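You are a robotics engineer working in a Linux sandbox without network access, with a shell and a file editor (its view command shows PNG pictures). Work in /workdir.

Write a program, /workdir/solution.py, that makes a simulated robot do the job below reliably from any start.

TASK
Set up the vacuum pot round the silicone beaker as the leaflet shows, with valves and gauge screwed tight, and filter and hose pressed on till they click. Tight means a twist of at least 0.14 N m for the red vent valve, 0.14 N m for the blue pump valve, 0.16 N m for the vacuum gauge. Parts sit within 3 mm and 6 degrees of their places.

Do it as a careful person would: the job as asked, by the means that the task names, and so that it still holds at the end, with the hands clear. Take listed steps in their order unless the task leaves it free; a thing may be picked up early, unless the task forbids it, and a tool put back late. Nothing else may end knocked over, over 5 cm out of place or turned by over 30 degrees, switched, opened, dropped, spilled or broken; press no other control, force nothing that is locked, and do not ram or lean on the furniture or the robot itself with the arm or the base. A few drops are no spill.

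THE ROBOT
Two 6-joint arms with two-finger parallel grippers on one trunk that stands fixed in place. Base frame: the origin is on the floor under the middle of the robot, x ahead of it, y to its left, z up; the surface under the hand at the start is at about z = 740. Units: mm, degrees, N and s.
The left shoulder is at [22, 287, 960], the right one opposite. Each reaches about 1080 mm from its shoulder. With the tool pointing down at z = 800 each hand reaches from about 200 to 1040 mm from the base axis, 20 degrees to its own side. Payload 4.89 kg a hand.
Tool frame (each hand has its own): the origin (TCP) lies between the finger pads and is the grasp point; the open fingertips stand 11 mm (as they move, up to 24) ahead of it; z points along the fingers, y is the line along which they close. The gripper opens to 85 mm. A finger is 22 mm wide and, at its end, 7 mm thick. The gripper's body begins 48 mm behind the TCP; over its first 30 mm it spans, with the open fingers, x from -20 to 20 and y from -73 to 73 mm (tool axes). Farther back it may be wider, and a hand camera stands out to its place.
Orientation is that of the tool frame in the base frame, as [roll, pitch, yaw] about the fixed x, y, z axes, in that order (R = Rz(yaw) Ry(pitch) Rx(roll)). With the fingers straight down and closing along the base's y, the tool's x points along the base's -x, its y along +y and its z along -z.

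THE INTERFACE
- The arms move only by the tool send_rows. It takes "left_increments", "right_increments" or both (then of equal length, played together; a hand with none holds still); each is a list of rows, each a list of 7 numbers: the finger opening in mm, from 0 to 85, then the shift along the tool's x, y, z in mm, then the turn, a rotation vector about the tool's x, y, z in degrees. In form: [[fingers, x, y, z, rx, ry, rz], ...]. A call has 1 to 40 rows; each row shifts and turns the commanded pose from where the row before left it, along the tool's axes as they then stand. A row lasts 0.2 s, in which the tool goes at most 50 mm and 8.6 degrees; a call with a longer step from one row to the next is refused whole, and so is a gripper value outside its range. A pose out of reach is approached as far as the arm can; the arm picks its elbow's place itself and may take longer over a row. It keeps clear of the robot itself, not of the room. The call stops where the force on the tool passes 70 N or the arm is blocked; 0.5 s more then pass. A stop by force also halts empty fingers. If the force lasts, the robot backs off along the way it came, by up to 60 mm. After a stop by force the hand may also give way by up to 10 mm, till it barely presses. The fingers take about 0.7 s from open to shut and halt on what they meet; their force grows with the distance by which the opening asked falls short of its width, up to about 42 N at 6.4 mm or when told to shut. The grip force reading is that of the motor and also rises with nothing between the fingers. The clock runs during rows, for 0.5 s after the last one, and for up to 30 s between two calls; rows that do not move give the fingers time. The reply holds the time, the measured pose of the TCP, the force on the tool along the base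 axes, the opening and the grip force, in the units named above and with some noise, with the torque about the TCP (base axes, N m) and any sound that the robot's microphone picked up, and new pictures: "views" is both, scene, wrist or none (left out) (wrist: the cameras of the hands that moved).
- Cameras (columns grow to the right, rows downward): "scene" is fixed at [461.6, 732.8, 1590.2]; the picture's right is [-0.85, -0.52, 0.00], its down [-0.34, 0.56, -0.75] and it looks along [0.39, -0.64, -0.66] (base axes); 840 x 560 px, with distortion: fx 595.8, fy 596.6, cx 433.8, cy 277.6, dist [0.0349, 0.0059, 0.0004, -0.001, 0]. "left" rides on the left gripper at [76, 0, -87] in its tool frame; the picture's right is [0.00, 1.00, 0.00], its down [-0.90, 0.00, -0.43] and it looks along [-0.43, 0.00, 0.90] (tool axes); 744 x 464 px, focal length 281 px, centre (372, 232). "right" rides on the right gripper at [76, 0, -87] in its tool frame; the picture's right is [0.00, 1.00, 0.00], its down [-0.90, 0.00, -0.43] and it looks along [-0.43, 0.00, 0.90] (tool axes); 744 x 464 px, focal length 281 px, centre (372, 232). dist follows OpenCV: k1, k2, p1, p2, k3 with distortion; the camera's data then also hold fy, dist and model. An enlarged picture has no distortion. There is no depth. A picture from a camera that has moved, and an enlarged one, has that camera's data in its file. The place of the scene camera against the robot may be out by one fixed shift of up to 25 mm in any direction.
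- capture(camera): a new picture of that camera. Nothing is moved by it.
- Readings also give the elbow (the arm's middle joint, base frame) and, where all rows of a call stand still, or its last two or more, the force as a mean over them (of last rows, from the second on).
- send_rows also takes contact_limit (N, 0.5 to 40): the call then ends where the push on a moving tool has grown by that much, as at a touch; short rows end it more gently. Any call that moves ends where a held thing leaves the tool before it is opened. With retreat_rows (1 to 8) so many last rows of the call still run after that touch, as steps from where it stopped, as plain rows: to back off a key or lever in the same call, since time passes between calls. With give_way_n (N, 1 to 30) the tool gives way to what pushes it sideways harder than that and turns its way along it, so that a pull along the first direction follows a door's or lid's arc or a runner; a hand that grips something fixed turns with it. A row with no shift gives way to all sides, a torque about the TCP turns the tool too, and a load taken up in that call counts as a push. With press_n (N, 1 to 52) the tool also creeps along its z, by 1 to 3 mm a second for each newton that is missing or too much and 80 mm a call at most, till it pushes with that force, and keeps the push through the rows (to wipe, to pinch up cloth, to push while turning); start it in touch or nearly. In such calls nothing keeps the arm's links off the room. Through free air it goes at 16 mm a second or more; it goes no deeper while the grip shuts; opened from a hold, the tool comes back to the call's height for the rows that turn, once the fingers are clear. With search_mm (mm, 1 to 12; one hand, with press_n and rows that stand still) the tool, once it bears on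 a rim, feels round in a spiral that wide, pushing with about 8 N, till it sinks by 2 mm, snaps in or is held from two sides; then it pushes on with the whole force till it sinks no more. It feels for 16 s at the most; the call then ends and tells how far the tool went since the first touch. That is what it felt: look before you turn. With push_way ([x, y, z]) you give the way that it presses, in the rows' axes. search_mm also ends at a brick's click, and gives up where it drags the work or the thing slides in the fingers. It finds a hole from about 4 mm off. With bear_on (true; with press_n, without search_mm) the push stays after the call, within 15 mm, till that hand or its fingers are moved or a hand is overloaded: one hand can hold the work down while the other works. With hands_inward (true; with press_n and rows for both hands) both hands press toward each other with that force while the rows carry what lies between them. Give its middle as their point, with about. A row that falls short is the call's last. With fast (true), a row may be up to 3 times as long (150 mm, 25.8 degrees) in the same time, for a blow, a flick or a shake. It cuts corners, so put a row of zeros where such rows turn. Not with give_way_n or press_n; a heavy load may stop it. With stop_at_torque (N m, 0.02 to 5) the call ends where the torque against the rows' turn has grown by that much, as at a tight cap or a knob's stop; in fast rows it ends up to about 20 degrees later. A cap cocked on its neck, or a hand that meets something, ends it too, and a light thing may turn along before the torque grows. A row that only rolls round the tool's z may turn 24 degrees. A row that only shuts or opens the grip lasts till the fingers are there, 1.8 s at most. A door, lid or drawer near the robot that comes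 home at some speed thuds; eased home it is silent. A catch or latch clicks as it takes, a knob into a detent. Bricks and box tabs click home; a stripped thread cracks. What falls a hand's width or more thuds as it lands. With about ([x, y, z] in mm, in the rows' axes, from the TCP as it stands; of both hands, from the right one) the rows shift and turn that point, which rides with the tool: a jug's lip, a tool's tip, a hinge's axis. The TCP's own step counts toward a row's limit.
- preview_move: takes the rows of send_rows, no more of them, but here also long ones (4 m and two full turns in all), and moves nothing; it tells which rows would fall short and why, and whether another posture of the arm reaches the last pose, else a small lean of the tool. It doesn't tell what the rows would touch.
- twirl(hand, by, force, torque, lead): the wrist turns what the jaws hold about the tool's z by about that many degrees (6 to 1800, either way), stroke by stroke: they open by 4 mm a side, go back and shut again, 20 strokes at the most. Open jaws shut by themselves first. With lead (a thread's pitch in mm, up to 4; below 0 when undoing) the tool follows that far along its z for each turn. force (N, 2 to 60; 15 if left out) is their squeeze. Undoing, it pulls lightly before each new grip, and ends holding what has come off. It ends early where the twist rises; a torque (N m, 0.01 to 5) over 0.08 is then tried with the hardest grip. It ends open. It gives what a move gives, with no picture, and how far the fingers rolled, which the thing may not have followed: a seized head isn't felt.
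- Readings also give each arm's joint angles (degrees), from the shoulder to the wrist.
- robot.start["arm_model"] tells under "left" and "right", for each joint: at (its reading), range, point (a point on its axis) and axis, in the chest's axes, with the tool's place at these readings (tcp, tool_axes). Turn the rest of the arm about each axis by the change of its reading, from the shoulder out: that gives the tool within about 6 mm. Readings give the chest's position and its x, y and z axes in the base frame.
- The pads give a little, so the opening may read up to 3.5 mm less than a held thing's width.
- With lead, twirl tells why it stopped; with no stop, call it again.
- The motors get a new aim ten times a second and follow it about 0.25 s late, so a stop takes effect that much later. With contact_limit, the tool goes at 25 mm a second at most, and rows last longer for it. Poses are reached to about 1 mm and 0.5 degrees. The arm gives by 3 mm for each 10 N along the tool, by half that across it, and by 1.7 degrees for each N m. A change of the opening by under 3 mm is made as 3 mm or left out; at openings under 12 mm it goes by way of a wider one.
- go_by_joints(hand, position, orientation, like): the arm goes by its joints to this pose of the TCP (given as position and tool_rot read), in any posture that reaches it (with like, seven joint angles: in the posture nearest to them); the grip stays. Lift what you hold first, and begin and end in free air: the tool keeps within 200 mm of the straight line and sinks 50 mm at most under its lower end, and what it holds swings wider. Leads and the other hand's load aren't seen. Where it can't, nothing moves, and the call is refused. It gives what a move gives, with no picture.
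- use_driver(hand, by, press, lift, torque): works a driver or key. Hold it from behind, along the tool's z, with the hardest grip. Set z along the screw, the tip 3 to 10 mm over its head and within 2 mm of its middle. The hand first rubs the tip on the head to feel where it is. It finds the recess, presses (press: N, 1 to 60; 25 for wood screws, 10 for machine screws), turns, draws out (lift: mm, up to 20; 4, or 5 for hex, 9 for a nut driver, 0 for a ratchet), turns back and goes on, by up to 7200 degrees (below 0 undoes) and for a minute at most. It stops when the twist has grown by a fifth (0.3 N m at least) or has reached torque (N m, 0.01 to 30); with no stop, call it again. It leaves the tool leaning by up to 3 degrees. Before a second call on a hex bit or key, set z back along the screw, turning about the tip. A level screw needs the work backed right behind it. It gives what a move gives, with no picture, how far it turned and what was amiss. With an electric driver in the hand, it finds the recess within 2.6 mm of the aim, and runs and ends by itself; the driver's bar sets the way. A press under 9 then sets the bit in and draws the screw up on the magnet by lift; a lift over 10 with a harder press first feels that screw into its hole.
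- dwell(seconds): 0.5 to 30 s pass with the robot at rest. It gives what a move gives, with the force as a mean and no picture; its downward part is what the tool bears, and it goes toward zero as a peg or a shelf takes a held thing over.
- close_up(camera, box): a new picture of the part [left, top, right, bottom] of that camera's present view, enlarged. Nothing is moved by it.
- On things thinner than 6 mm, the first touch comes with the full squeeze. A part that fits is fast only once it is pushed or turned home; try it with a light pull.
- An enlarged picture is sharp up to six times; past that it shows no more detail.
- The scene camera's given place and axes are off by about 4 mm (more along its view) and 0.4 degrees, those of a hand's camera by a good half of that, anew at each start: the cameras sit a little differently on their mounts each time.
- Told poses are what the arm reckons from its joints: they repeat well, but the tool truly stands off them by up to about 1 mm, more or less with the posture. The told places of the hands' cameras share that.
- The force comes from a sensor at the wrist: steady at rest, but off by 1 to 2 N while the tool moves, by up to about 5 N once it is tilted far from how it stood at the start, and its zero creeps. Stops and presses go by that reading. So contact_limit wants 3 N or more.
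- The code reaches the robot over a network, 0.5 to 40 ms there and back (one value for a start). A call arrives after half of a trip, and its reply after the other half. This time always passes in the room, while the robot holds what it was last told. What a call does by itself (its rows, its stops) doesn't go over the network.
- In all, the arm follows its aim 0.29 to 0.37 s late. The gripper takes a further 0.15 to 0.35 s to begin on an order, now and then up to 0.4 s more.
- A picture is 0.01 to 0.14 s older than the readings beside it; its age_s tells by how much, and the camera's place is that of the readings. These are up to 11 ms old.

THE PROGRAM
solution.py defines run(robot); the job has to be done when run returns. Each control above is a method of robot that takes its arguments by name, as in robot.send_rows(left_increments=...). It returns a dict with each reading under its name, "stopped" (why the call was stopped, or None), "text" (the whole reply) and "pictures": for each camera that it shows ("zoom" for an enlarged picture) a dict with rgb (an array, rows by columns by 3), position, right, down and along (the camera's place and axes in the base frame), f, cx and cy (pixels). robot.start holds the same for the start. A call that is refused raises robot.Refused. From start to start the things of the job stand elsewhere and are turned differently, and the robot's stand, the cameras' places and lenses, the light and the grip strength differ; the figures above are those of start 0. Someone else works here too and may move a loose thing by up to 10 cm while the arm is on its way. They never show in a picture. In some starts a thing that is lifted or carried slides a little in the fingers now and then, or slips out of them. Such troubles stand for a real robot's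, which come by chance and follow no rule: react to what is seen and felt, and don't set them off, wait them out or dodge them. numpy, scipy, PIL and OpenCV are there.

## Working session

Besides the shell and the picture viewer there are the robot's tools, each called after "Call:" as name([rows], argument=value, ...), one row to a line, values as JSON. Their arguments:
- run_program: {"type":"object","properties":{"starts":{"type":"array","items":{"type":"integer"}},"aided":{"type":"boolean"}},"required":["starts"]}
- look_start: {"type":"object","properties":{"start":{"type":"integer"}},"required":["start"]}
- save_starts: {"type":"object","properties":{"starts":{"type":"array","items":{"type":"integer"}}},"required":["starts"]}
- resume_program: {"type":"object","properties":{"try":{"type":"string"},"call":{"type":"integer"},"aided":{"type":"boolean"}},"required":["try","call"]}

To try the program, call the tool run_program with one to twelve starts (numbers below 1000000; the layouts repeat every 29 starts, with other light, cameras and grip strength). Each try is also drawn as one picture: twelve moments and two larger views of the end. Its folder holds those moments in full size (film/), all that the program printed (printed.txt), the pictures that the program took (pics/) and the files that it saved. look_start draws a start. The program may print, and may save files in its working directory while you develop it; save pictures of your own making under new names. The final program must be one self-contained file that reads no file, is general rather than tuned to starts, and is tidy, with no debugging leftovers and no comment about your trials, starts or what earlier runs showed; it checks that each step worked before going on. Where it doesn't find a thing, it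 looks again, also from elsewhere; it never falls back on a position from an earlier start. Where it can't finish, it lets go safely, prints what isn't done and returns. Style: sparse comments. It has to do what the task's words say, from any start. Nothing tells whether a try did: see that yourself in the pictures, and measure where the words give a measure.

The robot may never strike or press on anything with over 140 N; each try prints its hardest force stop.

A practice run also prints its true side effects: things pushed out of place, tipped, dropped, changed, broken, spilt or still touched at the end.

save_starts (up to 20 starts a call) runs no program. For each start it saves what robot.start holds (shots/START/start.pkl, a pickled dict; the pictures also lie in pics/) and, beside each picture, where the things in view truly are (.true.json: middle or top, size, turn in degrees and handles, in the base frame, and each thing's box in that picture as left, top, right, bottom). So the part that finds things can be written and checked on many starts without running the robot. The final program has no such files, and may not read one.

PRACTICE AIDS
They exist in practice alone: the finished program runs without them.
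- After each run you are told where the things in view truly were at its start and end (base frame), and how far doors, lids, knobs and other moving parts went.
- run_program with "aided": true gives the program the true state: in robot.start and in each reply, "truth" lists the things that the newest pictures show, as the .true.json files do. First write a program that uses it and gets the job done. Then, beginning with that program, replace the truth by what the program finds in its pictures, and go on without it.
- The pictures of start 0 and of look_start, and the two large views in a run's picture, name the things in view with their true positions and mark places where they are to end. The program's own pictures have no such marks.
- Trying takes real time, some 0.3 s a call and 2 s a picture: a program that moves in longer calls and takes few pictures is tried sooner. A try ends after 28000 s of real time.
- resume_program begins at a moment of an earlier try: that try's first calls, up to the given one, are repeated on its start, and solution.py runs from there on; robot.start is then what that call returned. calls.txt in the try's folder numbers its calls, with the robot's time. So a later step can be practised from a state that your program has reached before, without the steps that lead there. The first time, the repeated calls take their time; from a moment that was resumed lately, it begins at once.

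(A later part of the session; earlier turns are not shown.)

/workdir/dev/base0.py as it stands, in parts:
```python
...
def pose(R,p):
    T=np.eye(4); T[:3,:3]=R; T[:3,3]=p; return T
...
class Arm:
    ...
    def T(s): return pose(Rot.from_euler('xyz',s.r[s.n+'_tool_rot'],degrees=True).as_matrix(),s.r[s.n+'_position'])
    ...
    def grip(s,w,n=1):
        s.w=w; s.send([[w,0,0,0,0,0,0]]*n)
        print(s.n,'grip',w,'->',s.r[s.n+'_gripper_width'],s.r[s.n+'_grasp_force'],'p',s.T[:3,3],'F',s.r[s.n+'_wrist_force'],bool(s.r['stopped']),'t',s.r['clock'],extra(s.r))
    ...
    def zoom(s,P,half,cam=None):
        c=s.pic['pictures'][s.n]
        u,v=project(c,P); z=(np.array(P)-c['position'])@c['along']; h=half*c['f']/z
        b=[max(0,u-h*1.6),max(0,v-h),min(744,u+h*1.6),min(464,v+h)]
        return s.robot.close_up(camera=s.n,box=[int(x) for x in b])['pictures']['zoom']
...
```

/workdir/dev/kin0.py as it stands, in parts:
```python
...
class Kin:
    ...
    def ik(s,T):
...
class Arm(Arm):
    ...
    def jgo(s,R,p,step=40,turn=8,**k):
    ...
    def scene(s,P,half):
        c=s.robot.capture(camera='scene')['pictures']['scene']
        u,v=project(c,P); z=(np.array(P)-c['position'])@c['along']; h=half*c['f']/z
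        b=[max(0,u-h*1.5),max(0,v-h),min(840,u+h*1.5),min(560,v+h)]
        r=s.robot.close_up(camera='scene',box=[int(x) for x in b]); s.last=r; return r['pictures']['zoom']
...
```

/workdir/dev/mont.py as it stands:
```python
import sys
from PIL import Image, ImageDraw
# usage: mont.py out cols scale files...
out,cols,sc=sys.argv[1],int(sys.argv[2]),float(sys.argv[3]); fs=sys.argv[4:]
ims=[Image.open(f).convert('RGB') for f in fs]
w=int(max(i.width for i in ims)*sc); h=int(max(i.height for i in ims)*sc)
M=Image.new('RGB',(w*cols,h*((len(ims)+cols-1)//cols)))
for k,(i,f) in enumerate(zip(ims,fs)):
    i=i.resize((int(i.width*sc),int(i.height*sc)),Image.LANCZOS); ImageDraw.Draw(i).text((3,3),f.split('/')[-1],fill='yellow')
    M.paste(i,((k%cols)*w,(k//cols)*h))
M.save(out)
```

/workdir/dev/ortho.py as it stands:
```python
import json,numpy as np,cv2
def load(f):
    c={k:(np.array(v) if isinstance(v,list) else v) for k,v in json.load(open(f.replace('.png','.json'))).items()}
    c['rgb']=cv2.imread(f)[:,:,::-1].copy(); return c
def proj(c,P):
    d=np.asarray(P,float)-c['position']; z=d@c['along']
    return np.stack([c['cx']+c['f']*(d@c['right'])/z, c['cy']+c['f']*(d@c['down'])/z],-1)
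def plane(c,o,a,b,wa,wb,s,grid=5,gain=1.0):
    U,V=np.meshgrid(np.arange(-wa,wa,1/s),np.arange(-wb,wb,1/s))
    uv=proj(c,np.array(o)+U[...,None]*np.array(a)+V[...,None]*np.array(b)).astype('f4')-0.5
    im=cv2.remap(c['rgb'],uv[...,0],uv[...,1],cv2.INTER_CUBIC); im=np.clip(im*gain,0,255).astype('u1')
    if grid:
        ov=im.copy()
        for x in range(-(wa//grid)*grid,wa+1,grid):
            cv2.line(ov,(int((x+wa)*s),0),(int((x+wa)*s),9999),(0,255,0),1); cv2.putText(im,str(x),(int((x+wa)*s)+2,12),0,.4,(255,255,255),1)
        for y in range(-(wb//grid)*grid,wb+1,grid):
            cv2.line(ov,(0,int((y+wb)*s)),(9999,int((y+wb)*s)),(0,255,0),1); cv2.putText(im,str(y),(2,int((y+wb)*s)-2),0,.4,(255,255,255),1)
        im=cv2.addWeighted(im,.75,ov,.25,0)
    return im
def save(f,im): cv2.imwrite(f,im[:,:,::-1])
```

Call:
resume_program(try="013_start0", call=144, aided=true)

```text
start 0: the program ran to its end; ended at 262 s after 42 calls; force stops 0; side effects: vp plug is still touched; picture: runs/014_start0/film.png
truly, at the start (base frame, mm): vacuum pot middle [787.0, 30.0, 929.0], turned -92.0 degrees; silicone beaker middle [633.0, 115.0, 918.0], turned 71.0 degrees; rubber gasket middle [940.0, 270.0, 887.0], turned -90.0 degrees; acrylic lid middle [712.0, 385.0, 899.0], turned -22.0 degrees; red vent valve middle [940.0, -144.0, 891.0], turned 129.0 degrees; blue pump valve middle [616.0, -77.0, 891.0], turned -62.0 degrees; vacuum gauge middle [893.0, -247.0, 897.0], turned 138.0 degrees; air filter middle [719.0, -233.0, 887.0], turned 106.0 degrees; blue hose coupler middle [766.0, -227.0, 886.0], turned 166.0 degrees; gauge block middle [855.0, -170.0, 885.0], turned -90.0 degrees
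truly, at the end (base frame, mm): vacuum pot middle [787.0, 30.0, 929.0], turned -93.0 degrees; silicone beaker middle [789.0, 30.0, 926.0], turned 71.0 degrees; rubber gasket middle [787.0, 28.0, 982.0], turned -91.0 degrees; acrylic lid middle [788.0, 30.0, 1005.0], turned -92.0 degrees; red vent valve middle [940.0, -144.0, 891.0], turned 129.0 degrees; blue pump valve middle [785.0, -30.0, 1029.0], turned -133.0 degrees; vacuum gauge middle [893.0, -247.0, 897.0], turned 138.0 degrees; air filter middle [719.0, -233.0, 887.0], turned 106.0 degrees; blue hose coupler middle [763.0, -144.0, 1089.0], turned -27.0 degrees; gauge block middle [855.0, -170.0, 885.0], turned -90.0 degrees; blue vacuum hose middle [920.0, -38.0, 965.0]; vacuum pump middle [1100.0, -124.0, 944.0], turned -87.0 degrees; long mould wall middle [806.0, -430.0, 777.0], turned 0.0 degrees
0] Tq [-0.16, 0.16, 0.06] w 18.9 41.8 False t 256.9 ['right hand out of reach, approached as far as the arm can: row 1 (row 1: joint 6 at its end (1 is at the shoulder); short by 10.0 mm and 7.0 degrees)']
   base z [ 777.17 -139.16 1076.96]
right go [ 785.6   -49.62 1063.82] err [  -9.1  -109.48   34.18] 87.94 F [0.8, 0.4, -0.7] Tq [-0.13, 0.19, 0.11] w 18.9 42.0 False t 257.8 ['right hand out of reach, approached as far as the arm can: row 1 (row 1: joint 6 at its end (1 is at the shoulder); short by 10.0 mm and 7.0 degrees)']
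   base z [ 777.09 -139.03 1076.79]
right go [ 785.6   -49.62 1062.82] err [  -9.   -109.48   35.08] 87.53 F [0.6, 0.5, -0.4] Tq [-0.18, 0.18, 0.1] w 18.9 42.0 False t 258.6 ['right hand out of reach, approached as far as the arm can: row 1 (row 1: joint 6 at its end (1 is at the shoulder); short by 11.0 mm and 7.0 degrees)']
   base z [ 776.9  -138.95 1076.75]
right go [ 785.6   -49.62 1061.82] err [  -9.   -109.48   34.98] 87.05 F [1.3, 0.3, -1.4] Tq [-0.06, 0.24, 0.16] w 18.9 41.8 False t 259.5 ['right hand out of reach, approached as far as the arm can: row 1 (row 1: joint 6 at its end (1 is at the shoulder); short by 11.0 mm and 7.0 degrees)']
   base z [ 776.64 -138.92 1075.68]
right go [ 785.6   -49.62 1060.82] err [  -9.1  -110.48   35.38] 86.64 F [0.2, 1.1, -1.4] Tq [-0.13, 0.13, 0.07] w 18.9 41.7 False t 260.4 ['right hand out of reach, approached as far as the arm can: row 1 (row 1: joint 6 at its end (1 is at the shoulder); short by 11.0 mm and 7.0 degrees)']
   base z [ 776.26 -139.81 1075.19]
right go [ 785.6   -49.62 1059.82] err [  -9.   -110.58   36.08] 86.42 F [0.5, 1.6, -1.7] Tq [-0.15, 0.16, 0.09] w 18.9 41.7 False t 261.3 ['right hand out of reach, approached as far as the arm can: row 1 (row 1: joint 6 at its end (1 is at the shoulder); short by 11.0 mm and 7.0 degrees)']
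   base z [ 776.26 -139.76 1075.03]
right go [ 785.6   -49.62 1058.82] err [  -8.9  -110.48   36.88] 85.45 F [1.1, 0.4, -1.7] Tq [-0.05, 0.23, 0.15] w 18.9 42.0 False t 262.1 ['right hand out of reach, approached as far as the arm can: row 1 (row 1: joint 6 at its end (1 is at the shoulder); short by 11.0 mm and 7.0 degrees)']
   base z [ 776.08 -139.59 1074.91]
   truth rubber gasket [787.0, 28.0, 982.0] -91.0 0 [973.0, 991.0]
   truth acrylic lid [788.0, 30.0, 1005.0] -92.0 0 [984.0, 1027.0]
   truth blue pump valve [785.0, -30.0, 1029.0] -133.0 0 [1002.0, 1055.0]
   truth blue hose coupler [763.0, -144.0, 1089.0] -27.0 54 [1064.0, 1113.0]
```

```bash
cd /workdir; head -24 runs/014_start0/printed.txt | cut -c1-330; ls runs/014_start0/pics; cd runs/014_start0/pics; python3 ../../../dev/mont.py ../../../v/a.png 3 0.7 $(ls *.png | tail -n +2| head -12)
```

```text
right go [ 767.76 -242.26  917.53] err [-0.66  0.26 -0.03] 0.47 F [0.4, 0.2, -0.8] Tq [-0.01, 0.12, 0.03] w 32.6 0.0 False t 233.8 []
right go [ 770.32 -231.97  906.92] err [-0.12 -0.13  0.58] 0.52 F [0.4, -0.5, -1.0] Tq [0.06, 0.13, 0.07] w 32.6 0.2 False t 235.0 []
   truth blue hose coupler [766.0, -227.0, 887.0] 166.0 90 [876.0, 898.0]
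right grip 0 -> 18.9 41.9 p [ 770.2 -232.   907.5] F [0.6, 0.0, -0.4] False t 236.6 []
   truth blue hose coupler [766.0, -227.0, 886.0] 166.0 90 [875.0, 898.0]
right go [ 770.32 -231.97  966.92] err [-0.82 -0.43 -0.62] 0.43 F [0.9, 0.3, -2.6] Tq [0.1, 0.11, 0.02] w 18.9 41.5 False t 238.3 []
   truth blue hose coupler [765.0, -228.0, 945.0] 166.0 90 [934.0, 957.0]
right go [ 770.32 -231.97 1106.92] err [-0.92 -0.03 -0.42] 0.43 F [2.6, 1.4, -2.5] Tq [0.01, 0.07, -0.04] w 18.9 41.4 False t 240.0 []
   truth blue hose coupler [765.0, -228.0, 1085.0] 166.0 90 [1074.0, 1097.0]
right go [ 785.6   -49.62 1096.82] err [  -9.4  -105.08    6.38] 96.71 F [0.5, -0.2, -1.2] Tq [-0.02, 0.14, 0.08] w 18.9 42.0 False t 242.7 ['right hand out of reach, approached as far as the arm can: row 10 (row 10: joint 6 at its end (1 is at the shoulder); short by 5.0 mm and 4.0 degrees)']
   truth vacuum gauge [893.0, -247.0, 897.0] 138.0 0 [878.0, 917.0]
   truth air filter [719.0, -233.0, 887.0] 106.0 90 [878.0, 897.0]
   truth blue hose coupler [764.0, -140.0, 1092.0] -27.0 64 [1069.0, 1114.0]
   truth gauge block [855.0, -170.0, 885.0] -90.0 0 [878.0, 892.0]
right go [ 785.6   -49.62 1079.82] err [  -9.3  -105.08   22.88] 96.29 F [0.2, 0.4, -0.8] Tq [-0.13, 0.1, 0.03] w 18.9 41.7 False t 243.7 ['right hand out of reach, approached as far as the arm can: row 1 (row 1: joint 6 at its end (1 is at the shoulder); short by 8.0 mm and 6.0 degrees)']
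   truth blue hose coupler [764.0, -140.0, 1091.0] -27.0 63 [1068.0, 1114.0]
right go [ 785.6   -49.62 1078.82] err [  -9.2  -104.98   23.68] 95.8 F [-0.3, 0.5, -1.0] Tq [-0.13, 0.06, -0.01] w 18.9 41.8 False t 244.7 ['right hand out of reach, approached as far as the arm can: row 1 (row 1: joint 6 at its end (1 is at the shoulder); short by 9.0 mm and 7.0 degrees)']
   base z [ 780.19 -135.63 1080.61]
right go [ 785.6   -49.62 1077.82] err [  -9.4  -105.98   24.48] 95.24 F [-0.1, 0.3, -1.1] Tq [-0.07, 0.09, 0.04] w 18.9 41.9 False t 245.5 ['right hand out of reach, approached as far as the arm can: row 1 (row 1: joint 6 at its end (1 is at the shoulder); short by 9.0 mm and 7.0 degrees)']
   base z [ 779.67 -136.56 1080.42]
right go [ 785.6   -49.62 1076.82] err [  -9.3  -105.98   25.18] 95.1 F [0.6, 0.5, -1.3] Tq [-0.09, 0.17, 0.11] w 18.9 42.2 False t 246.4 ['right hand out of reach, approached as far as the arm can: row 1 (row 1: joint 6 at its end (1 is at the shoulder); short by 9.0 mm and 7.0 degrees)']
   base z [ 779.68 -136.41 1080.23]
right go [ 785.6   -49.62 1075.82] err [  -9.9  -106.38   25.98] 94.04 F [1.0, 0.4, -1.6] Tq [-0.06, 0.2, 0.13] w 18.9 41.8 False t 247.3 ['right hand out of reach, approached as far as the arm can: row 1 (row 1: joint 6 at its end (1 is at the shoulder); short by 9.0 mm and 7.0 degrees)']
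   base z [ 778.79 -136.8  1080.  ]
179_right.json
179_right.png
180_zoom.json
180_zoom.png
182_right.json
182_right.png
183_zoom.json
183_zoom.png
185_right.json
185_right.png
187_right.json
187_right.png
189_right.json
189_right.png
190_zoom.json
190_zoom.png
191_scene.json
191_scene.png
192_zoom.json
192_zoom.png
194_right.json
194_right.png
195_zoom.json
195_zoom.png
218_right.json
218_right.png
219_zoom.json
219_zoom.png
```

View /workdir/v/a.png

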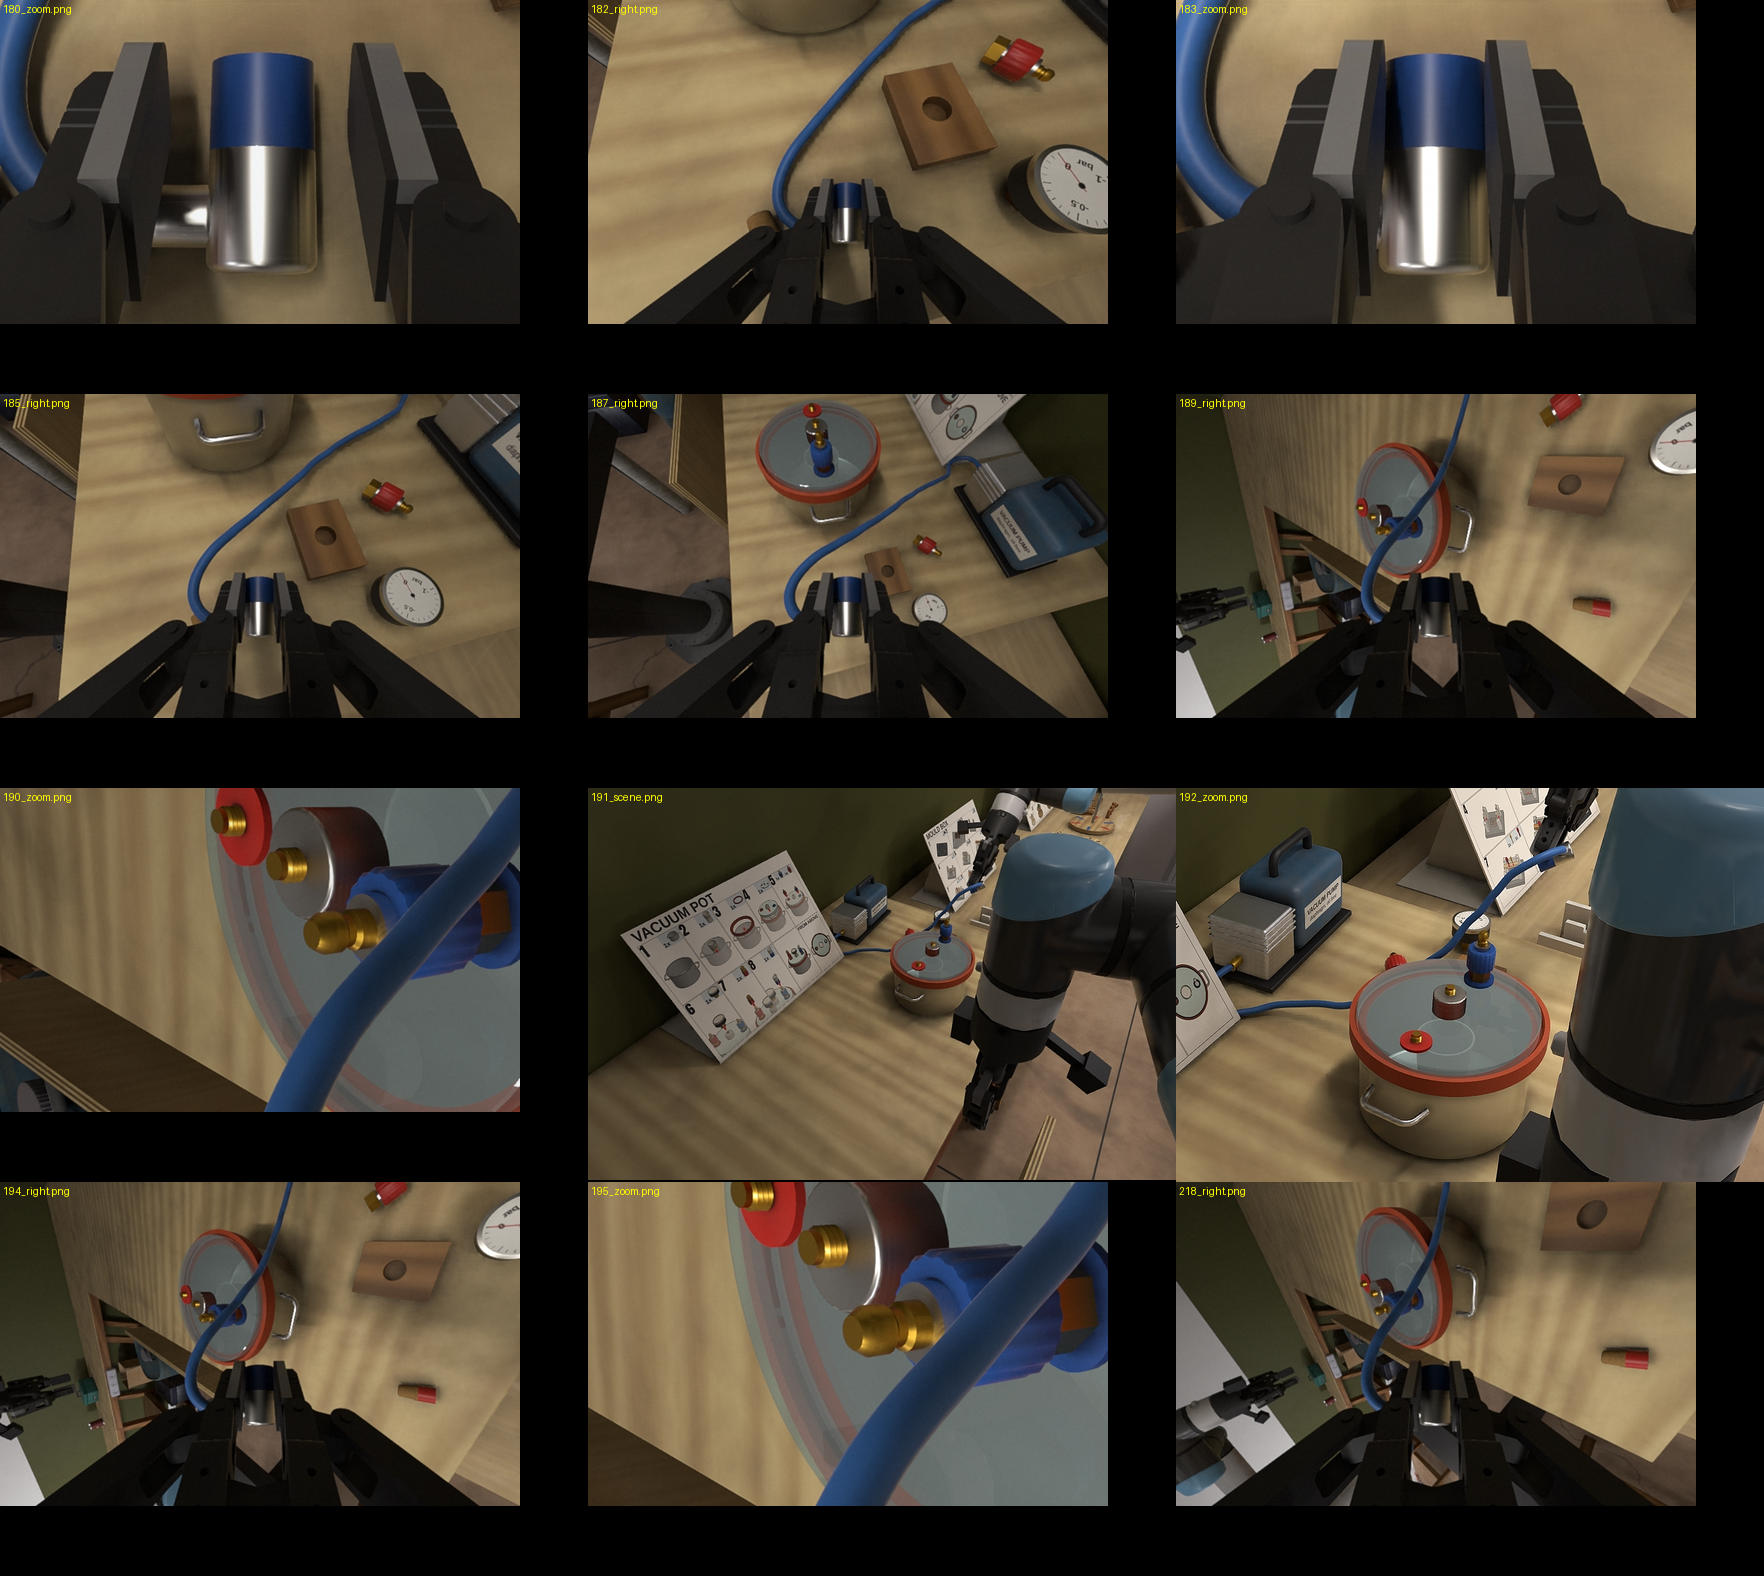

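```bash
cd /workdir; cat > dev/e11.py <<'E'
def run(robot):
    L=Arm(robot,'left'); c=robot.start['pictures']['scene']
    if c['position'][1]<0: L=Arm(robot,'right')
    P=np.array(c['position'])+560*np.array(c['along'])+60*np.array(c['down'])
    z=np.array(c['down']); y=np.array(c['along'])
    for k,yy in enumerate((y,np.array(c['right']))):
        best=None
        for sg in (1,-1):
            R=np.c_[np.cross(sg*yy,z),sg*yy,z]; R=Rot.from_matrix(R).as_matrix(); q=L.K.ik(pose(R,P))
            if q is not None and (best is None or abs(q[5])<best[0]): best=(abs(q[5]),R)
        L.jgo(best[1],P)
        for w in ((85,20) if k==0 else (0,20,35,60,85)):
            L.grip(w,3); print('POSE',k,w,L.T.tolist()); L.scene(P-70*z,130)
    L.scene(P-150*z,230)
E
cat dev/base0.py dev/kin0.py dev/e11.py > solution.py
```

```text
(no output)
```

Call:
run_program(starts=[0,1,2,3,4,5], aided=true)

```text
start 0: the program ran to its end; ended at 18 s after 25 calls; force stops 0; side effects: none; picture: runs/015_start0/film.png
truly, at the start (base frame, mm): vacuum pot middle [787.0, 30.0, 929.0], turned -92.0 degrees; silicone beaker middle [633.0, 115.0, 918.0], turned 71.0 degrees; rubber gasket middle [940.0, 270.0, 887.0], turned -90.0 degrees; acrylic lid middle [712.0, 385.0, 899.0], turned -22.0 degrees; red vent valve middle [940.0, -144.0, 891.0], turned 129.0 degrees; blue pump valve middle [616.0, -77.0, 891.0], turned -62.0 degrees; vacuum gauge middle [893.0, -247.0, 897.0], turned 138.0 degrees; air filter middle [719.0, -233.0, 887.0], turned 106.0 degrees; blue hose coupler middle [766.0, -227.0, 886.0], turned 166.0 degrees; gauge block middle [855.0, -170.0, 885.0], turned -90.0 degrees
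truly, at the end (base frame, mm): vacuum pot middle [787.0, 30.0, 929.0], turned -92.0 degrees; silicone beaker middle [633.0, 115.0, 918.0], turned 71.0 degrees; rubber gasket middle [940.0, 270.0, 887.0], turned -90.0 degrees; acrylic lid middle [712.0, 385.0, 899.0], turned -22.0 degrees; red vent valve middle [940.0, -144.0, 891.0], turned 129.0 degrees; blue pump valve middle [616.0, -77.0, 891.0], turned -62.0 degrees; vacuum gauge middle [893.0, -247.0, 897.0], turned 138.0 degrees; air filter middle [719.0, -233.0, 887.0], turned 106.0 degrees; blue hose coupler middle [766.0, -227.0, 886.0], turned 166.0 degrees; gauge block middle [855.0, -170.0, 885.0], turned -90.0 degrees
0.19, -0.03, 0.02] w 85.1 0.0 t 2.5 []
left grip 85 -> 85.1 0.0 p [ 660.4  407.1 1175.7] F [-0.3, 2.0, 0.5] False t 3.8 []
POSE 0 85 [[-0.8535507972753272, -0.39261378559161236, -0.34249883479229026, 660.4], [-0.5210096318405766, 0.6432046342965633, 0.5611031651566146, 407.1], [2.7755575615628914e-17, 0.6573752457940957, -0.7535633923016379, 1175.7], [0.0, 0.0, 0.0, 1.0]]
left grip 20 -> 19.6 0.1 p [ 660.4  407.1 1175.7] F [-0.1, 2.6, 0.5] False t 6.0 []
POSE 0 20 [[-0.8535507972753272, -0.39261378559161236, -0.34249883479229026, 660.4], [-0.5210096318405766, 0.6432046342965633, 0.5611031651566146, 407.1], [2.7755575615628914e-17, 0.6573752457940957, -0.7535633923016379, 1175.7], [0.0, 0.0, 0.0, 1.0]]
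left jgo at [ 660.6  407.2 1175.7] err [ 0.2   0.05 -0.23] 0.21 F [-0.1, 1.8, 0.1] Tq [-0.21, 0.02, 0.04] w 19.6 0.1 t 9.1 []
left grip 0 -> 0.0 34.1 p [ 660.6  407.2 1175.8] F [-0.2, 1.5, 0.4] False t 10.8 []
POSE 1 0 [[-0.39485659682105984, 0.8523268246061751, -0.3429682959161756, 660.6], [0.6418302378075088, 0.5230078912069821, 0.5608178773641068, 407.2], [0.6573752457940957, 0.0013152155640865915, -0.7535622445592484, 1175.8], [0.0, 0.0, 0.0, 1.0]]
left grip 20 -> 20.0 0.1 p [ 660.6  407.2 1175.8] F [-0.1, 1.8, 0.2] False t 12.6 []
POSE 1 20 [[-0.39485659682105984, 0.8523268246061751, -0.3429682959161756, 660.6], [0.6418302378075088, 0.5230078912069821, 0.5608178773641068, 407.2], [0.6573752457940957, 0.0013152155640865915, -0.7535622445592484, 1175.8], [0.0, 0.0, 0.0, 1.0]]
left grip 35 -> 34.8 0.0 p [ 660.6  407.2 1175.8] F [-0.1, 1.8, 0.0] False t 14.3 []
POSE 1 35 [[-0.39485659682105984, 0.8523268246061751, -0.3429682959161756, 660.6], [0.6418302378075088, 0.5230078912069821, 0.5608178773641068, 407.2], [0.6573752457940957, 0.0013152155640865915, -0.7535622445592484, 1175.8], [0.0, 0.0, 0.0, 1.0]]
left grip 60 -> 59.9 0.1 p [ 660.6  407.2 1175.8] F [-0.4, 1.6, 0.1] False t 16.3 []
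POSE 1 60 [[-0.39485659682105984, 0.8523268246061751, -0.3429682959161756, 660.6], [0.6418302378075088, 0.5230078912069821, 0.5608178773641068, 407.2], [0.6573752457940957, 0.0013152155640865915, -0.7535622445592484, 1175.8], [0.0, 0.0, 0.0, 1.0]]
left grip 85 -> 84.7 0.1 p [ 660.6  407.2 1175.8] F [-0.2, 1.7, 0.1] False t 18.0 []
POSE 1 85 [[-0.39485659682105984, 0.8523268246061751, -0.3429682959161756, 660.6], [0.6418302378075088, 0.5230078912069821, 0.5608178773641068, 407.2], [0.6573752457940957, 0.0013152155640865915, -0.7535622445592484, 1175.8], [0.0, 0.0, 0.0, 1.0]]

start 1: the program ran to its end; ended at 19 s after 25 calls; force stops 0; side effects: none; picture: runs/015_start1/film.png
truly, at the start (base frame, mm): vacuum pot middle [652.0, 29.0, 929.0], turned -94.0 degrees; silicone beaker middle [695.0, -183.0, 918.0], turned 8.0 degrees; rubber gasket middle [880.0, 325.0, 887.0], turned -91.0 degrees; acrylic lid middle [667.0, 313.0, 899.0], turned -97.0 degrees; red vent valve middle [735.0, -248.0, 891.0], turned 177.0 degrees; blue pump valve middle [598.0, -200.0, 891.0], turned 153.0 degrees; vacuum gauge middle [929.0, -165.0, 897.0], turned -57.0 degrees; air filter middle [872.0, -280.0, 887.0], turned -145.0 degrees; blue hose coupler middle [858.0, -42.0, 896.0], turned -10.0 degrees
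truly, at the end (base frame, mm): vacuum pot middle [652.0, 29.0, 929.0], turned -94.0 degrees; silicone beaker middle [695.0, -183.0, 918.0], turned 8.0 degrees; rubber gasket middle [880.0, 325.0, 887.0], turned -91.0 degrees; acrylic lid middle [667.0, 313.0, 899.0], turned -97.0 degrees; red vent valve middle [735.0, -248.0, 891.0], turned 177.0 degrees; blue pump valve middle [598.0, -200.0, 891.0], turned 153.0 degrees; vacuum gauge middle [929.0, -165.0, 897.0], turned -57.0 degrees; air filter middle [872.0, -280.0, 887.0], turned -145.0 degrees; blue hose coupler middle [858.0, -42.0, 896.0], turned -10.0 degrees
 -0.19] w 85.2 0.0 t 2.4 []
left grip 85 -> 85.2 0.1 p [ 668.1  374.1 1278.7] F [-2.4, 0.5, -2.3] False t 3.7 []
POSE 0 85 [[-0.9316898085390203, -0.22881803425922004, -0.2821283535241898, 668.1], [-0.363250677209856, 0.5906060117733102, 0.7205785761204712, 374.1], [0.001745328365898302, 0.7738390311007651, -0.6333799079335595, 1278.7], [0.0, 0.0, 0.0, 1.0]]
left grip 20 -> 20.4 0.1 p [ 668.1  374.1 1278.7] F [-2.6, 0.8, -2.5] False t 6.1 []
POSE 0 20 [[-0.9316898085390203, -0.22881803425922004, -0.2821283535241898, 668.1], [-0.363250677209856, 0.5906060117733102, 0.7205785761204712, 374.1], [0.001745328365898302, 0.7738390311007651, -0.6333799079335595, 1278.7], [0.0, 0.0, 0.0, 1.0]]
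left jgo at [ 668.5  374.7 1278.6] err [ 0.16  0.49 -0.26] 0.15 F [-2.9, 0.7, -2.3] Tq [0.22, -0.18, -0.19] w 20.4 0.2 t 9.4 []
left grip 0 -> 0.0 29.4 p [ 668.5  374.7 1278.6] F [-2.7, 0.9, -2.4] False t 11.1 []
POSE 1 0 [[-0.23007638134000616, 0.9307043348467539, -0.28434890512704536, 668.5], [0.5901154027475684, 0.36576570775060324, 0.7197077590757066, 374.7], [0.7738402097265062, -0.0022109118394129657, -0.633377013854525, 1278.6], [0.0, 0.0, 0.0, 1.0]]
left grip 20 -> 20.0 0.0 p [ 668.5  374.7 1278.6] F [-3.1, 0.7, -2.6] False t 13.0 []
POSE 1 20 [[-0.23007638134000616, 0.9307043348467539, -0.28434890512704536, 668.5], [0.5901154027475684, 0.36576570775060324, 0.7197077590757066, 374.7], [0.7738402097265062, -0.0022109118394129657, -0.633377013854525, 1278.6], [0.0, 0.0, 0.0, 1.0]]
left grip 35 -> 34.8 0.1 p [ 668.5  374.7 1278.6] F [-2.6, 0.9, -2.4] False t 14.8 []
POSE 1 35 [[-0.23007638134000616, 0.9307043348467539, -0.28434890512704536, 668.5], [0.5901154027475684, 0.36576570775060324, 0.7197077590757066, 374.7], [0.7738402097265062, -0.0022109118394129657, -0.633377013854525, 1278.6], [0.0, 0.0, 0.0, 1.0]]
left grip 60 -> 60.0 0.1 p [ 668.5  374.7 1278.6] F [-2.9, 0.7, -2.6] False t 16.6 []
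POSE 1 60 [[-0.23007638134000616, 0.9307043348467539, -0.28434890512704536, 668.5], [0.5901154027475684, 0.36576570775060324, 0.7197077590757066, 374.7], [0.7738402097265062, -0.0022109118394129657, -0.633377013854525, 1278.6], [0.0, 0.0, 0.0, 1.0]]
left grip 85 -> 84.8 0.0 p [ 668.5  374.7 1278.6] F [-2.7, 0.7, -2.5] False t 18.4 []
POSE 1 85 [[-0.23007638134000616, 0.9307043348467539, -0.28434890512704536, 668.5], [0.5901154027475684, 0.36576570775060324, 0.7197077590757066, 374.7], [0.7738402097265062, -0.0022109118394129657, -0.633377013854525, 1278.6], [0.0, 0.0, 0.0, 1.0]]

start 2: the program crashed; ended at 0 s after 0 calls; force stops 0; side effects: none; picture: runs/015_start2/film.png
truly, at the start (base frame, mm): vacuum pot middle [792.0, 34.0, 929.0], turned -90.0 degrees; silicone beaker middle [638.0, -177.0, 918.0], turned -96.0 degrees; rubber gasket middle [940.0, 270.0, 887.0], turned -90.0 degrees; acrylic lid middle [707.0, 338.0, 899.0], turned -145.0 degrees; red vent valve middle [712.0, -257.0, 891.0], turned -87.0 degrees; blue pump valve middle [978.0, -198.0, 891.0], turned 176.0 degrees; vacuum gauge middle [654.0, 24.0, 897.0], turned -105.0 degrees; air filter middle [633.0, -60.0, 887.0], turned -108.0 degrees; blue hose coupler middle [814.0, -261.0, 887.0], turned -135.0 degrees; gauge block middle [855.0, -170.0, 885.0], turned -90.0 degrees
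truly, at the end (base frame, mm): vacuum pot middle [792.0, 34.0, 929.0], turned -90.0 degrees; silicone beaker middle [638.0, -177.0, 918.0], turned -96.0 degrees; rubber gasket middle [940.0, 270.0, 887.0], turned -90.0 degrees; acrylic lid middle [707.0, 338.0, 899.0], turned -145.0 degrees; red vent valve middle [712.0, -257.0, 891.0], turned -87.0 degrees; blue pump valve middle [978.0, -198.0, 891.0], turned 176.0 degrees; vacuum gauge middle [654.0, 24.0, 897.0], turned -105.0 degrees; air filter middle [633.0, -60.0, 887.0], turned -108.0 degrees; blue hose coupler middle [814.0, -261.0, 887.0], turned -135.0 degrees; gauge block middle [855.0, -170.0, 885.0], turned -90.0 degrees
Traceback (most recent call last):
  File "solution.py", line 134, in run
    L.jgo(best[1],P)
          ~~~~^^^
TypeError: 'NoneType' object is not subscriptable

start 3: the program crashed; ended at 0 s after 0 calls; force stops 0; side effects: none; picture: runs/015_start3/film.png
truly, at the start (base frame, mm): vacuum pot middle [735.0, 8.0, 929.0], turned -166.0 degrees; silicone beaker middle [652.0, -176.0, 918.0], turned -173.0 degrees; rubber gasket middle [935.0, 290.0, 887.0], turned -87.0 degrees; acrylic lid middle [705.0, 304.0, 899.0], turned 1.0 degrees; red vent valve middle [648.0, -256.0, 891.0], turned 167.0 degrees; blue pump valve middle [1023.0, -75.0, 891.0], turned 129.0 degrees; vacuum gauge middle [751.0, -224.0, 897.0], turned 124.0 degrees; air filter middle [891.0, -252.0, 887.0], turned 157.0 degrees; blue hose coupler middle [921.0, -196.0, 887.0], turned 114.0 degrees
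truly, at the end (base frame, mm): vacuum pot middle [735.0, 8.0, 929.0], turned -166.0 degrees; silicone beaker middle [652.0, -176.0, 918.0], turned -173.0 degrees; rubber gasket middle [935.0, 290.0, 887.0], turned -87.0 degrees; acrylic lid middle [705.0, 304.0, 899.0], turned 1.0 degrees; red vent valve middle [648.0, -256.0, 891.0], turned 167.0 degrees; blue pump valve middle [1023.0, -75.0, 891.0], turned 129.0 degrees; vacuum gauge middle [751.0, -224.0, 897.0], turned 124.0 degrees; air filter middle [891.0, -252.0, 887.0], turned 157.0 degrees; blue hose coupler middle [921.0, -196.0, 887.0], turned 114.0 degrees
Traceback (most recent call last):
  File "solution.py", line 134, in run
    L.jgo(best[1],P)
          ~~~~^^^
TypeError: 'NoneType' object is not subscriptable

start 4: the program ran to its end; ended at 18 s after 25 calls; force stops 0; side effects: none; picture: runs/015_start4/film.png
truly, at the start (base frame, mm): vacuum pot middle [743.0, 59.0, 929.0], turned -94.0 degrees; silicone beaker middle [584.0, -144.0, 918.0], turned -142.0 degrees; rubber gasket middle [890.0, 320.0, 887.0], turned -90.0 degrees; acrylic lid middle [668.0, 437.0, 899.0], turned 98.0 degrees; red vent valve middle [756.0, -207.0, 891.0], turned 160.0 degrees; blue pump valve middle [604.0, -2.0, 891.0], turned -78.0 degrees; vacuum gauge middle [922.0, -97.0, 897.0], turned 26.0 degrees; air filter middle [673.0, -194.0, 887.0], turned -94.0 degrees; blue hose coupler middle [672.0, -125.0, 887.0], turned 166.0 degrees
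truly, at the end (base frame, mm): vacuum pot middle [743.0, 59.0, 929.0], turned -94.0 degrees; silicone beaker middle [584.0, -144.0, 918.0], turned -142.0 degrees; rubber gasket middle [890.0, 320.0, 887.0], turned -90.0 degrees; acrylic lid middle [668.0, 437.0, 899.0], turned 98.0 degrees; red vent valve middle [756.0, -207.0, 891.0], turned 160.0 degrees; blue pump valve middle [604.0, -2.0, 891.0], turned -78.0 degrees; vacuum gauge middle [922.0, -97.0, 897.0], turned 26.0 degrees; air filter middle [673.0, -194.0, 887.0], turned -94.0 degrees; blue hose coupler middle [672.0, -125.0, 887.0], turned 166.0 degrees
 Tq [-0.02, -0.11, -0.11] w 85.1 0.1 t 2.7 []
left grip 85 -> 85.1 0.0 p [ 624.9  446.3 1270.5] F [0.2, -2.0, 0.8] False t 3.9 []
POSE 0 85 [[-0.7671639833562505, -0.3942069858360766, -0.5060239865451102, 624.9], [-0.6414486545857476, 0.46931632253431604, 0.6068655641350891, 446.3], [-0.0017453283658984131, 0.7901538089010904, -0.6129061201423869, 1270.5], [0.0, 0.0, 0.0, 1.0]]
left grip 20 -> 19.9 0.0 p [ 624.9  446.3 1270.5] F [0.6, -1.9, 0.9] False t 6.2 []
POSE 0 20 [[-0.7671639833562505, -0.3942069858360766, -0.5060239865451102, 624.9], [-0.6414486545857476, 0.46931632253431604, 0.6068655641350891, 446.3], [-0.0017453283658984131, 0.7901538089010904, -0.6129061201423869, 1270.5], [0.0, 0.0, 0.0, 1.0]]
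left jgo at [ 624.9  446.5 1270.2] err [-0.18  0.7  -0.56] 0.25 F [0.8, -1.5, 1.4] Tq [0.0, -0.03, -0.06] w 19.9 0.0 t 9.2 []
left grip 0 -> 0.0 25.8 p [ 624.8  446.4 1270.3] F [0.7, -1.8, 1.7] False t 10.8 []
POSE 1 0 [[-0.39485491543741735, 0.7686896937693284, -0.5031955389783642, 624.8], [0.4705697640260249, 0.6396137972433814, 0.6078308050439645, 446.4], [0.7890840848346907, 0.0032163750898945853, -0.614276779629411, 1270.3], [0.0, 0.0, 0.0, 1.0]]
left grip 20 -> 19.9 0.0 p [ 624.8  446.4 1270.3] F [0.9, -1.7, 1.5] False t 12.7 []
POSE 1 20 [[-0.39485491543741735, 0.7686896937693284, -0.5031955389783642, 624.8], [0.4705697640260249, 0.6396137972433814, 0.6078308050439645, 446.4], [0.7890840848346907, 0.0032163750898945853, -0.614276779629411, 1270.3], [0.0, 0.0, 0.0, 1.0]]
left grip 35 -> 34.8 0.0 p [ 624.8  446.4 1270.3] F [0.8, -1.5, 1.7] False t 14.3 []
POSE 1 35 [[-0.39485491543741735, 0.7686896937693284, -0.5031955389783642, 624.8], [0.4705697640260249, 0.6396137972433814, 0.6078308050439645, 446.4], [0.7890840848346907, 0.0032163750898945853, -0.614276779629411, 1270.3], [0.0, 0.0, 0.0, 1.0]]
left grip 60 -> 60.0 0.1 p [ 624.8  446.4 1270.3] F [0.9, -1.7, 1.5] False t 16.2 []
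POSE 1 60 [[-0.39485491543741735, 0.7686896937693284, -0.5031955389783642, 624.8], [0.4705697640260249, 0.6396137972433814, 0.6078308050439645, 446.4], [0.7890840848346907, 0.0032163750898945853, -0.614276779629411, 1270.3], [0.0, 0.0, 0.0, 1.0]]
left grip 85 -> 84.7 0.1 p [ 624.8  446.4 1270.3] F [0.6, -1.8, 1.4] False t 18.1 []
POSE 1 85 [[-0.39485491543741735, 0.7686896937693284, -0.5031955389783642, 624.8], [0.4705697640260249, 0.6396137972433814, 0.6078308050439645, 446.4], [0.7890840848346907, 0.0032163750898945853, -0.614276779629411, 1270.3], [0.0, 0.0, 0.0, 1.0]]

start 5: the program crashed; ended at 0 s after 0 calls; force stops 0; side effects: none; picture: runs/015_start5/film.png
truly, at the start (base frame, mm): vacuum pot middle [655.0, 30.0, 929.0], turned -89.0 degrees; silicone beaker middle [809.0, -69.0, 918.0], turned 138.0 degrees; rubber gasket middle [859.0, 377.0, 887.0], turned 102.0 degrees; acrylic lid middle [624.0, 370.0, 899.0], turned 178.0 degrees; red vent valve middle [740.0, 212.0, 891.0], turned 131.0 degrees; blue pump valve middle [609.0, -211.0, 891.0], turned -152.0 degrees; vacuum gauge middle [941.0, -84.0, 897.0], turned 35.0 degrees; air filter middle [939.0, -186.0, 887.0], turned 69.0 degrees; blue hose coupler middle [827.0, 46.0, 887.0], turned 8.0 degrees
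truly, at the end (base frame, mm): vacuum pot middle [655.0, 30.0, 929.0], turned -89.0 degrees; silicone beaker middle [809.0, -69.0, 918.0], turned 138.0 degrees; rubber gasket middle [859.0, 377.0, 887.0], turned 102.0 degrees; acrylic lid middle [624.0, 370.0, 899.0], turned 178.0 degrees; red vent valve middle [740.0, 212.0, 891.0], turned 131.0 degrees; blue pump valve middle [609.0, -211.0, 891.0], turned -152.0 degrees; vacuum gauge middle [941.0, -84.0, 897.0], turned 35.0 degrees; air filter middle [939.0, -186.0, 887.0], turned 69.0 degrees; blue hose coupler middle [827.0, 46.0, 887.0], turned 8.0 degrees
Traceback (most recent call last):
  File "solution.py", line 134, in run
    L.jgo(best[1],P)
          ~~~~^^^
TypeError: 'NoneType' object is not subscriptable
```

```bash
cd /workdir; ls -la --time-style=full-iso runs | tail -8
```

```text
drwxr-xr-x  4 agent agent 4096 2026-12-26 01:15:51.291709461 +0000 013_start0
drwxr-xr-x  4 agent agent 4096 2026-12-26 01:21:46.907693490 +0000 014_start0
drwxr-xr-x  4 agent agent 4096 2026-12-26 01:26:32.783680652 +0000 015_start0
drwxr-xr-x  4 agent agent 4096 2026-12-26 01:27:02.091679336 +0000 015_start1
drwxr-xr-x  4 agent agent 4096 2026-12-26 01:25:48.875682624 +0000 015_start2
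drwxr-xr-x  4 agent agent 4096 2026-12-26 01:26:27.511680889 +0000 015_start3
drwxr-xr-x  4 agent agent 4096 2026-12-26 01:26:30.959680734 +0000 015_start4
drwxr-xr-x  4 agent agent 4096 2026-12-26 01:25:45.567682772 +0000 015_start5
```

```bash
cd /workdir; cat > dev/hand.py <<'E'
import sys,glob,ast; sys.path.insert(0,'dev')
from ortho import *
d='runs/015_start0'
P=[(l.split(' ',3)) for l in open(d+'/printed.txt') if l.startswith('POSE')]
Z=sorted(glob.glob(d+'/pics/*zoom.png'))
ims=[]
for (_,k,w,T),f in zip(P,Z):
    T=np.array(ast.literal_eval(T)); c=load(f); a=T[:3,0] if k=='0' else T[:3,1]
    im=plane(c,T[:3,3]-70*T[:3,2],a,T[:3,2],110,100,3.4,10,2.0); ims.append(im)
save('v/a.png',np.vstack([np.hstack([ims[1],ims[3]]),np.hstack([ims[4],ims[6]])]))
E
python3 dev/hand.py
```

```text
(no output)
```

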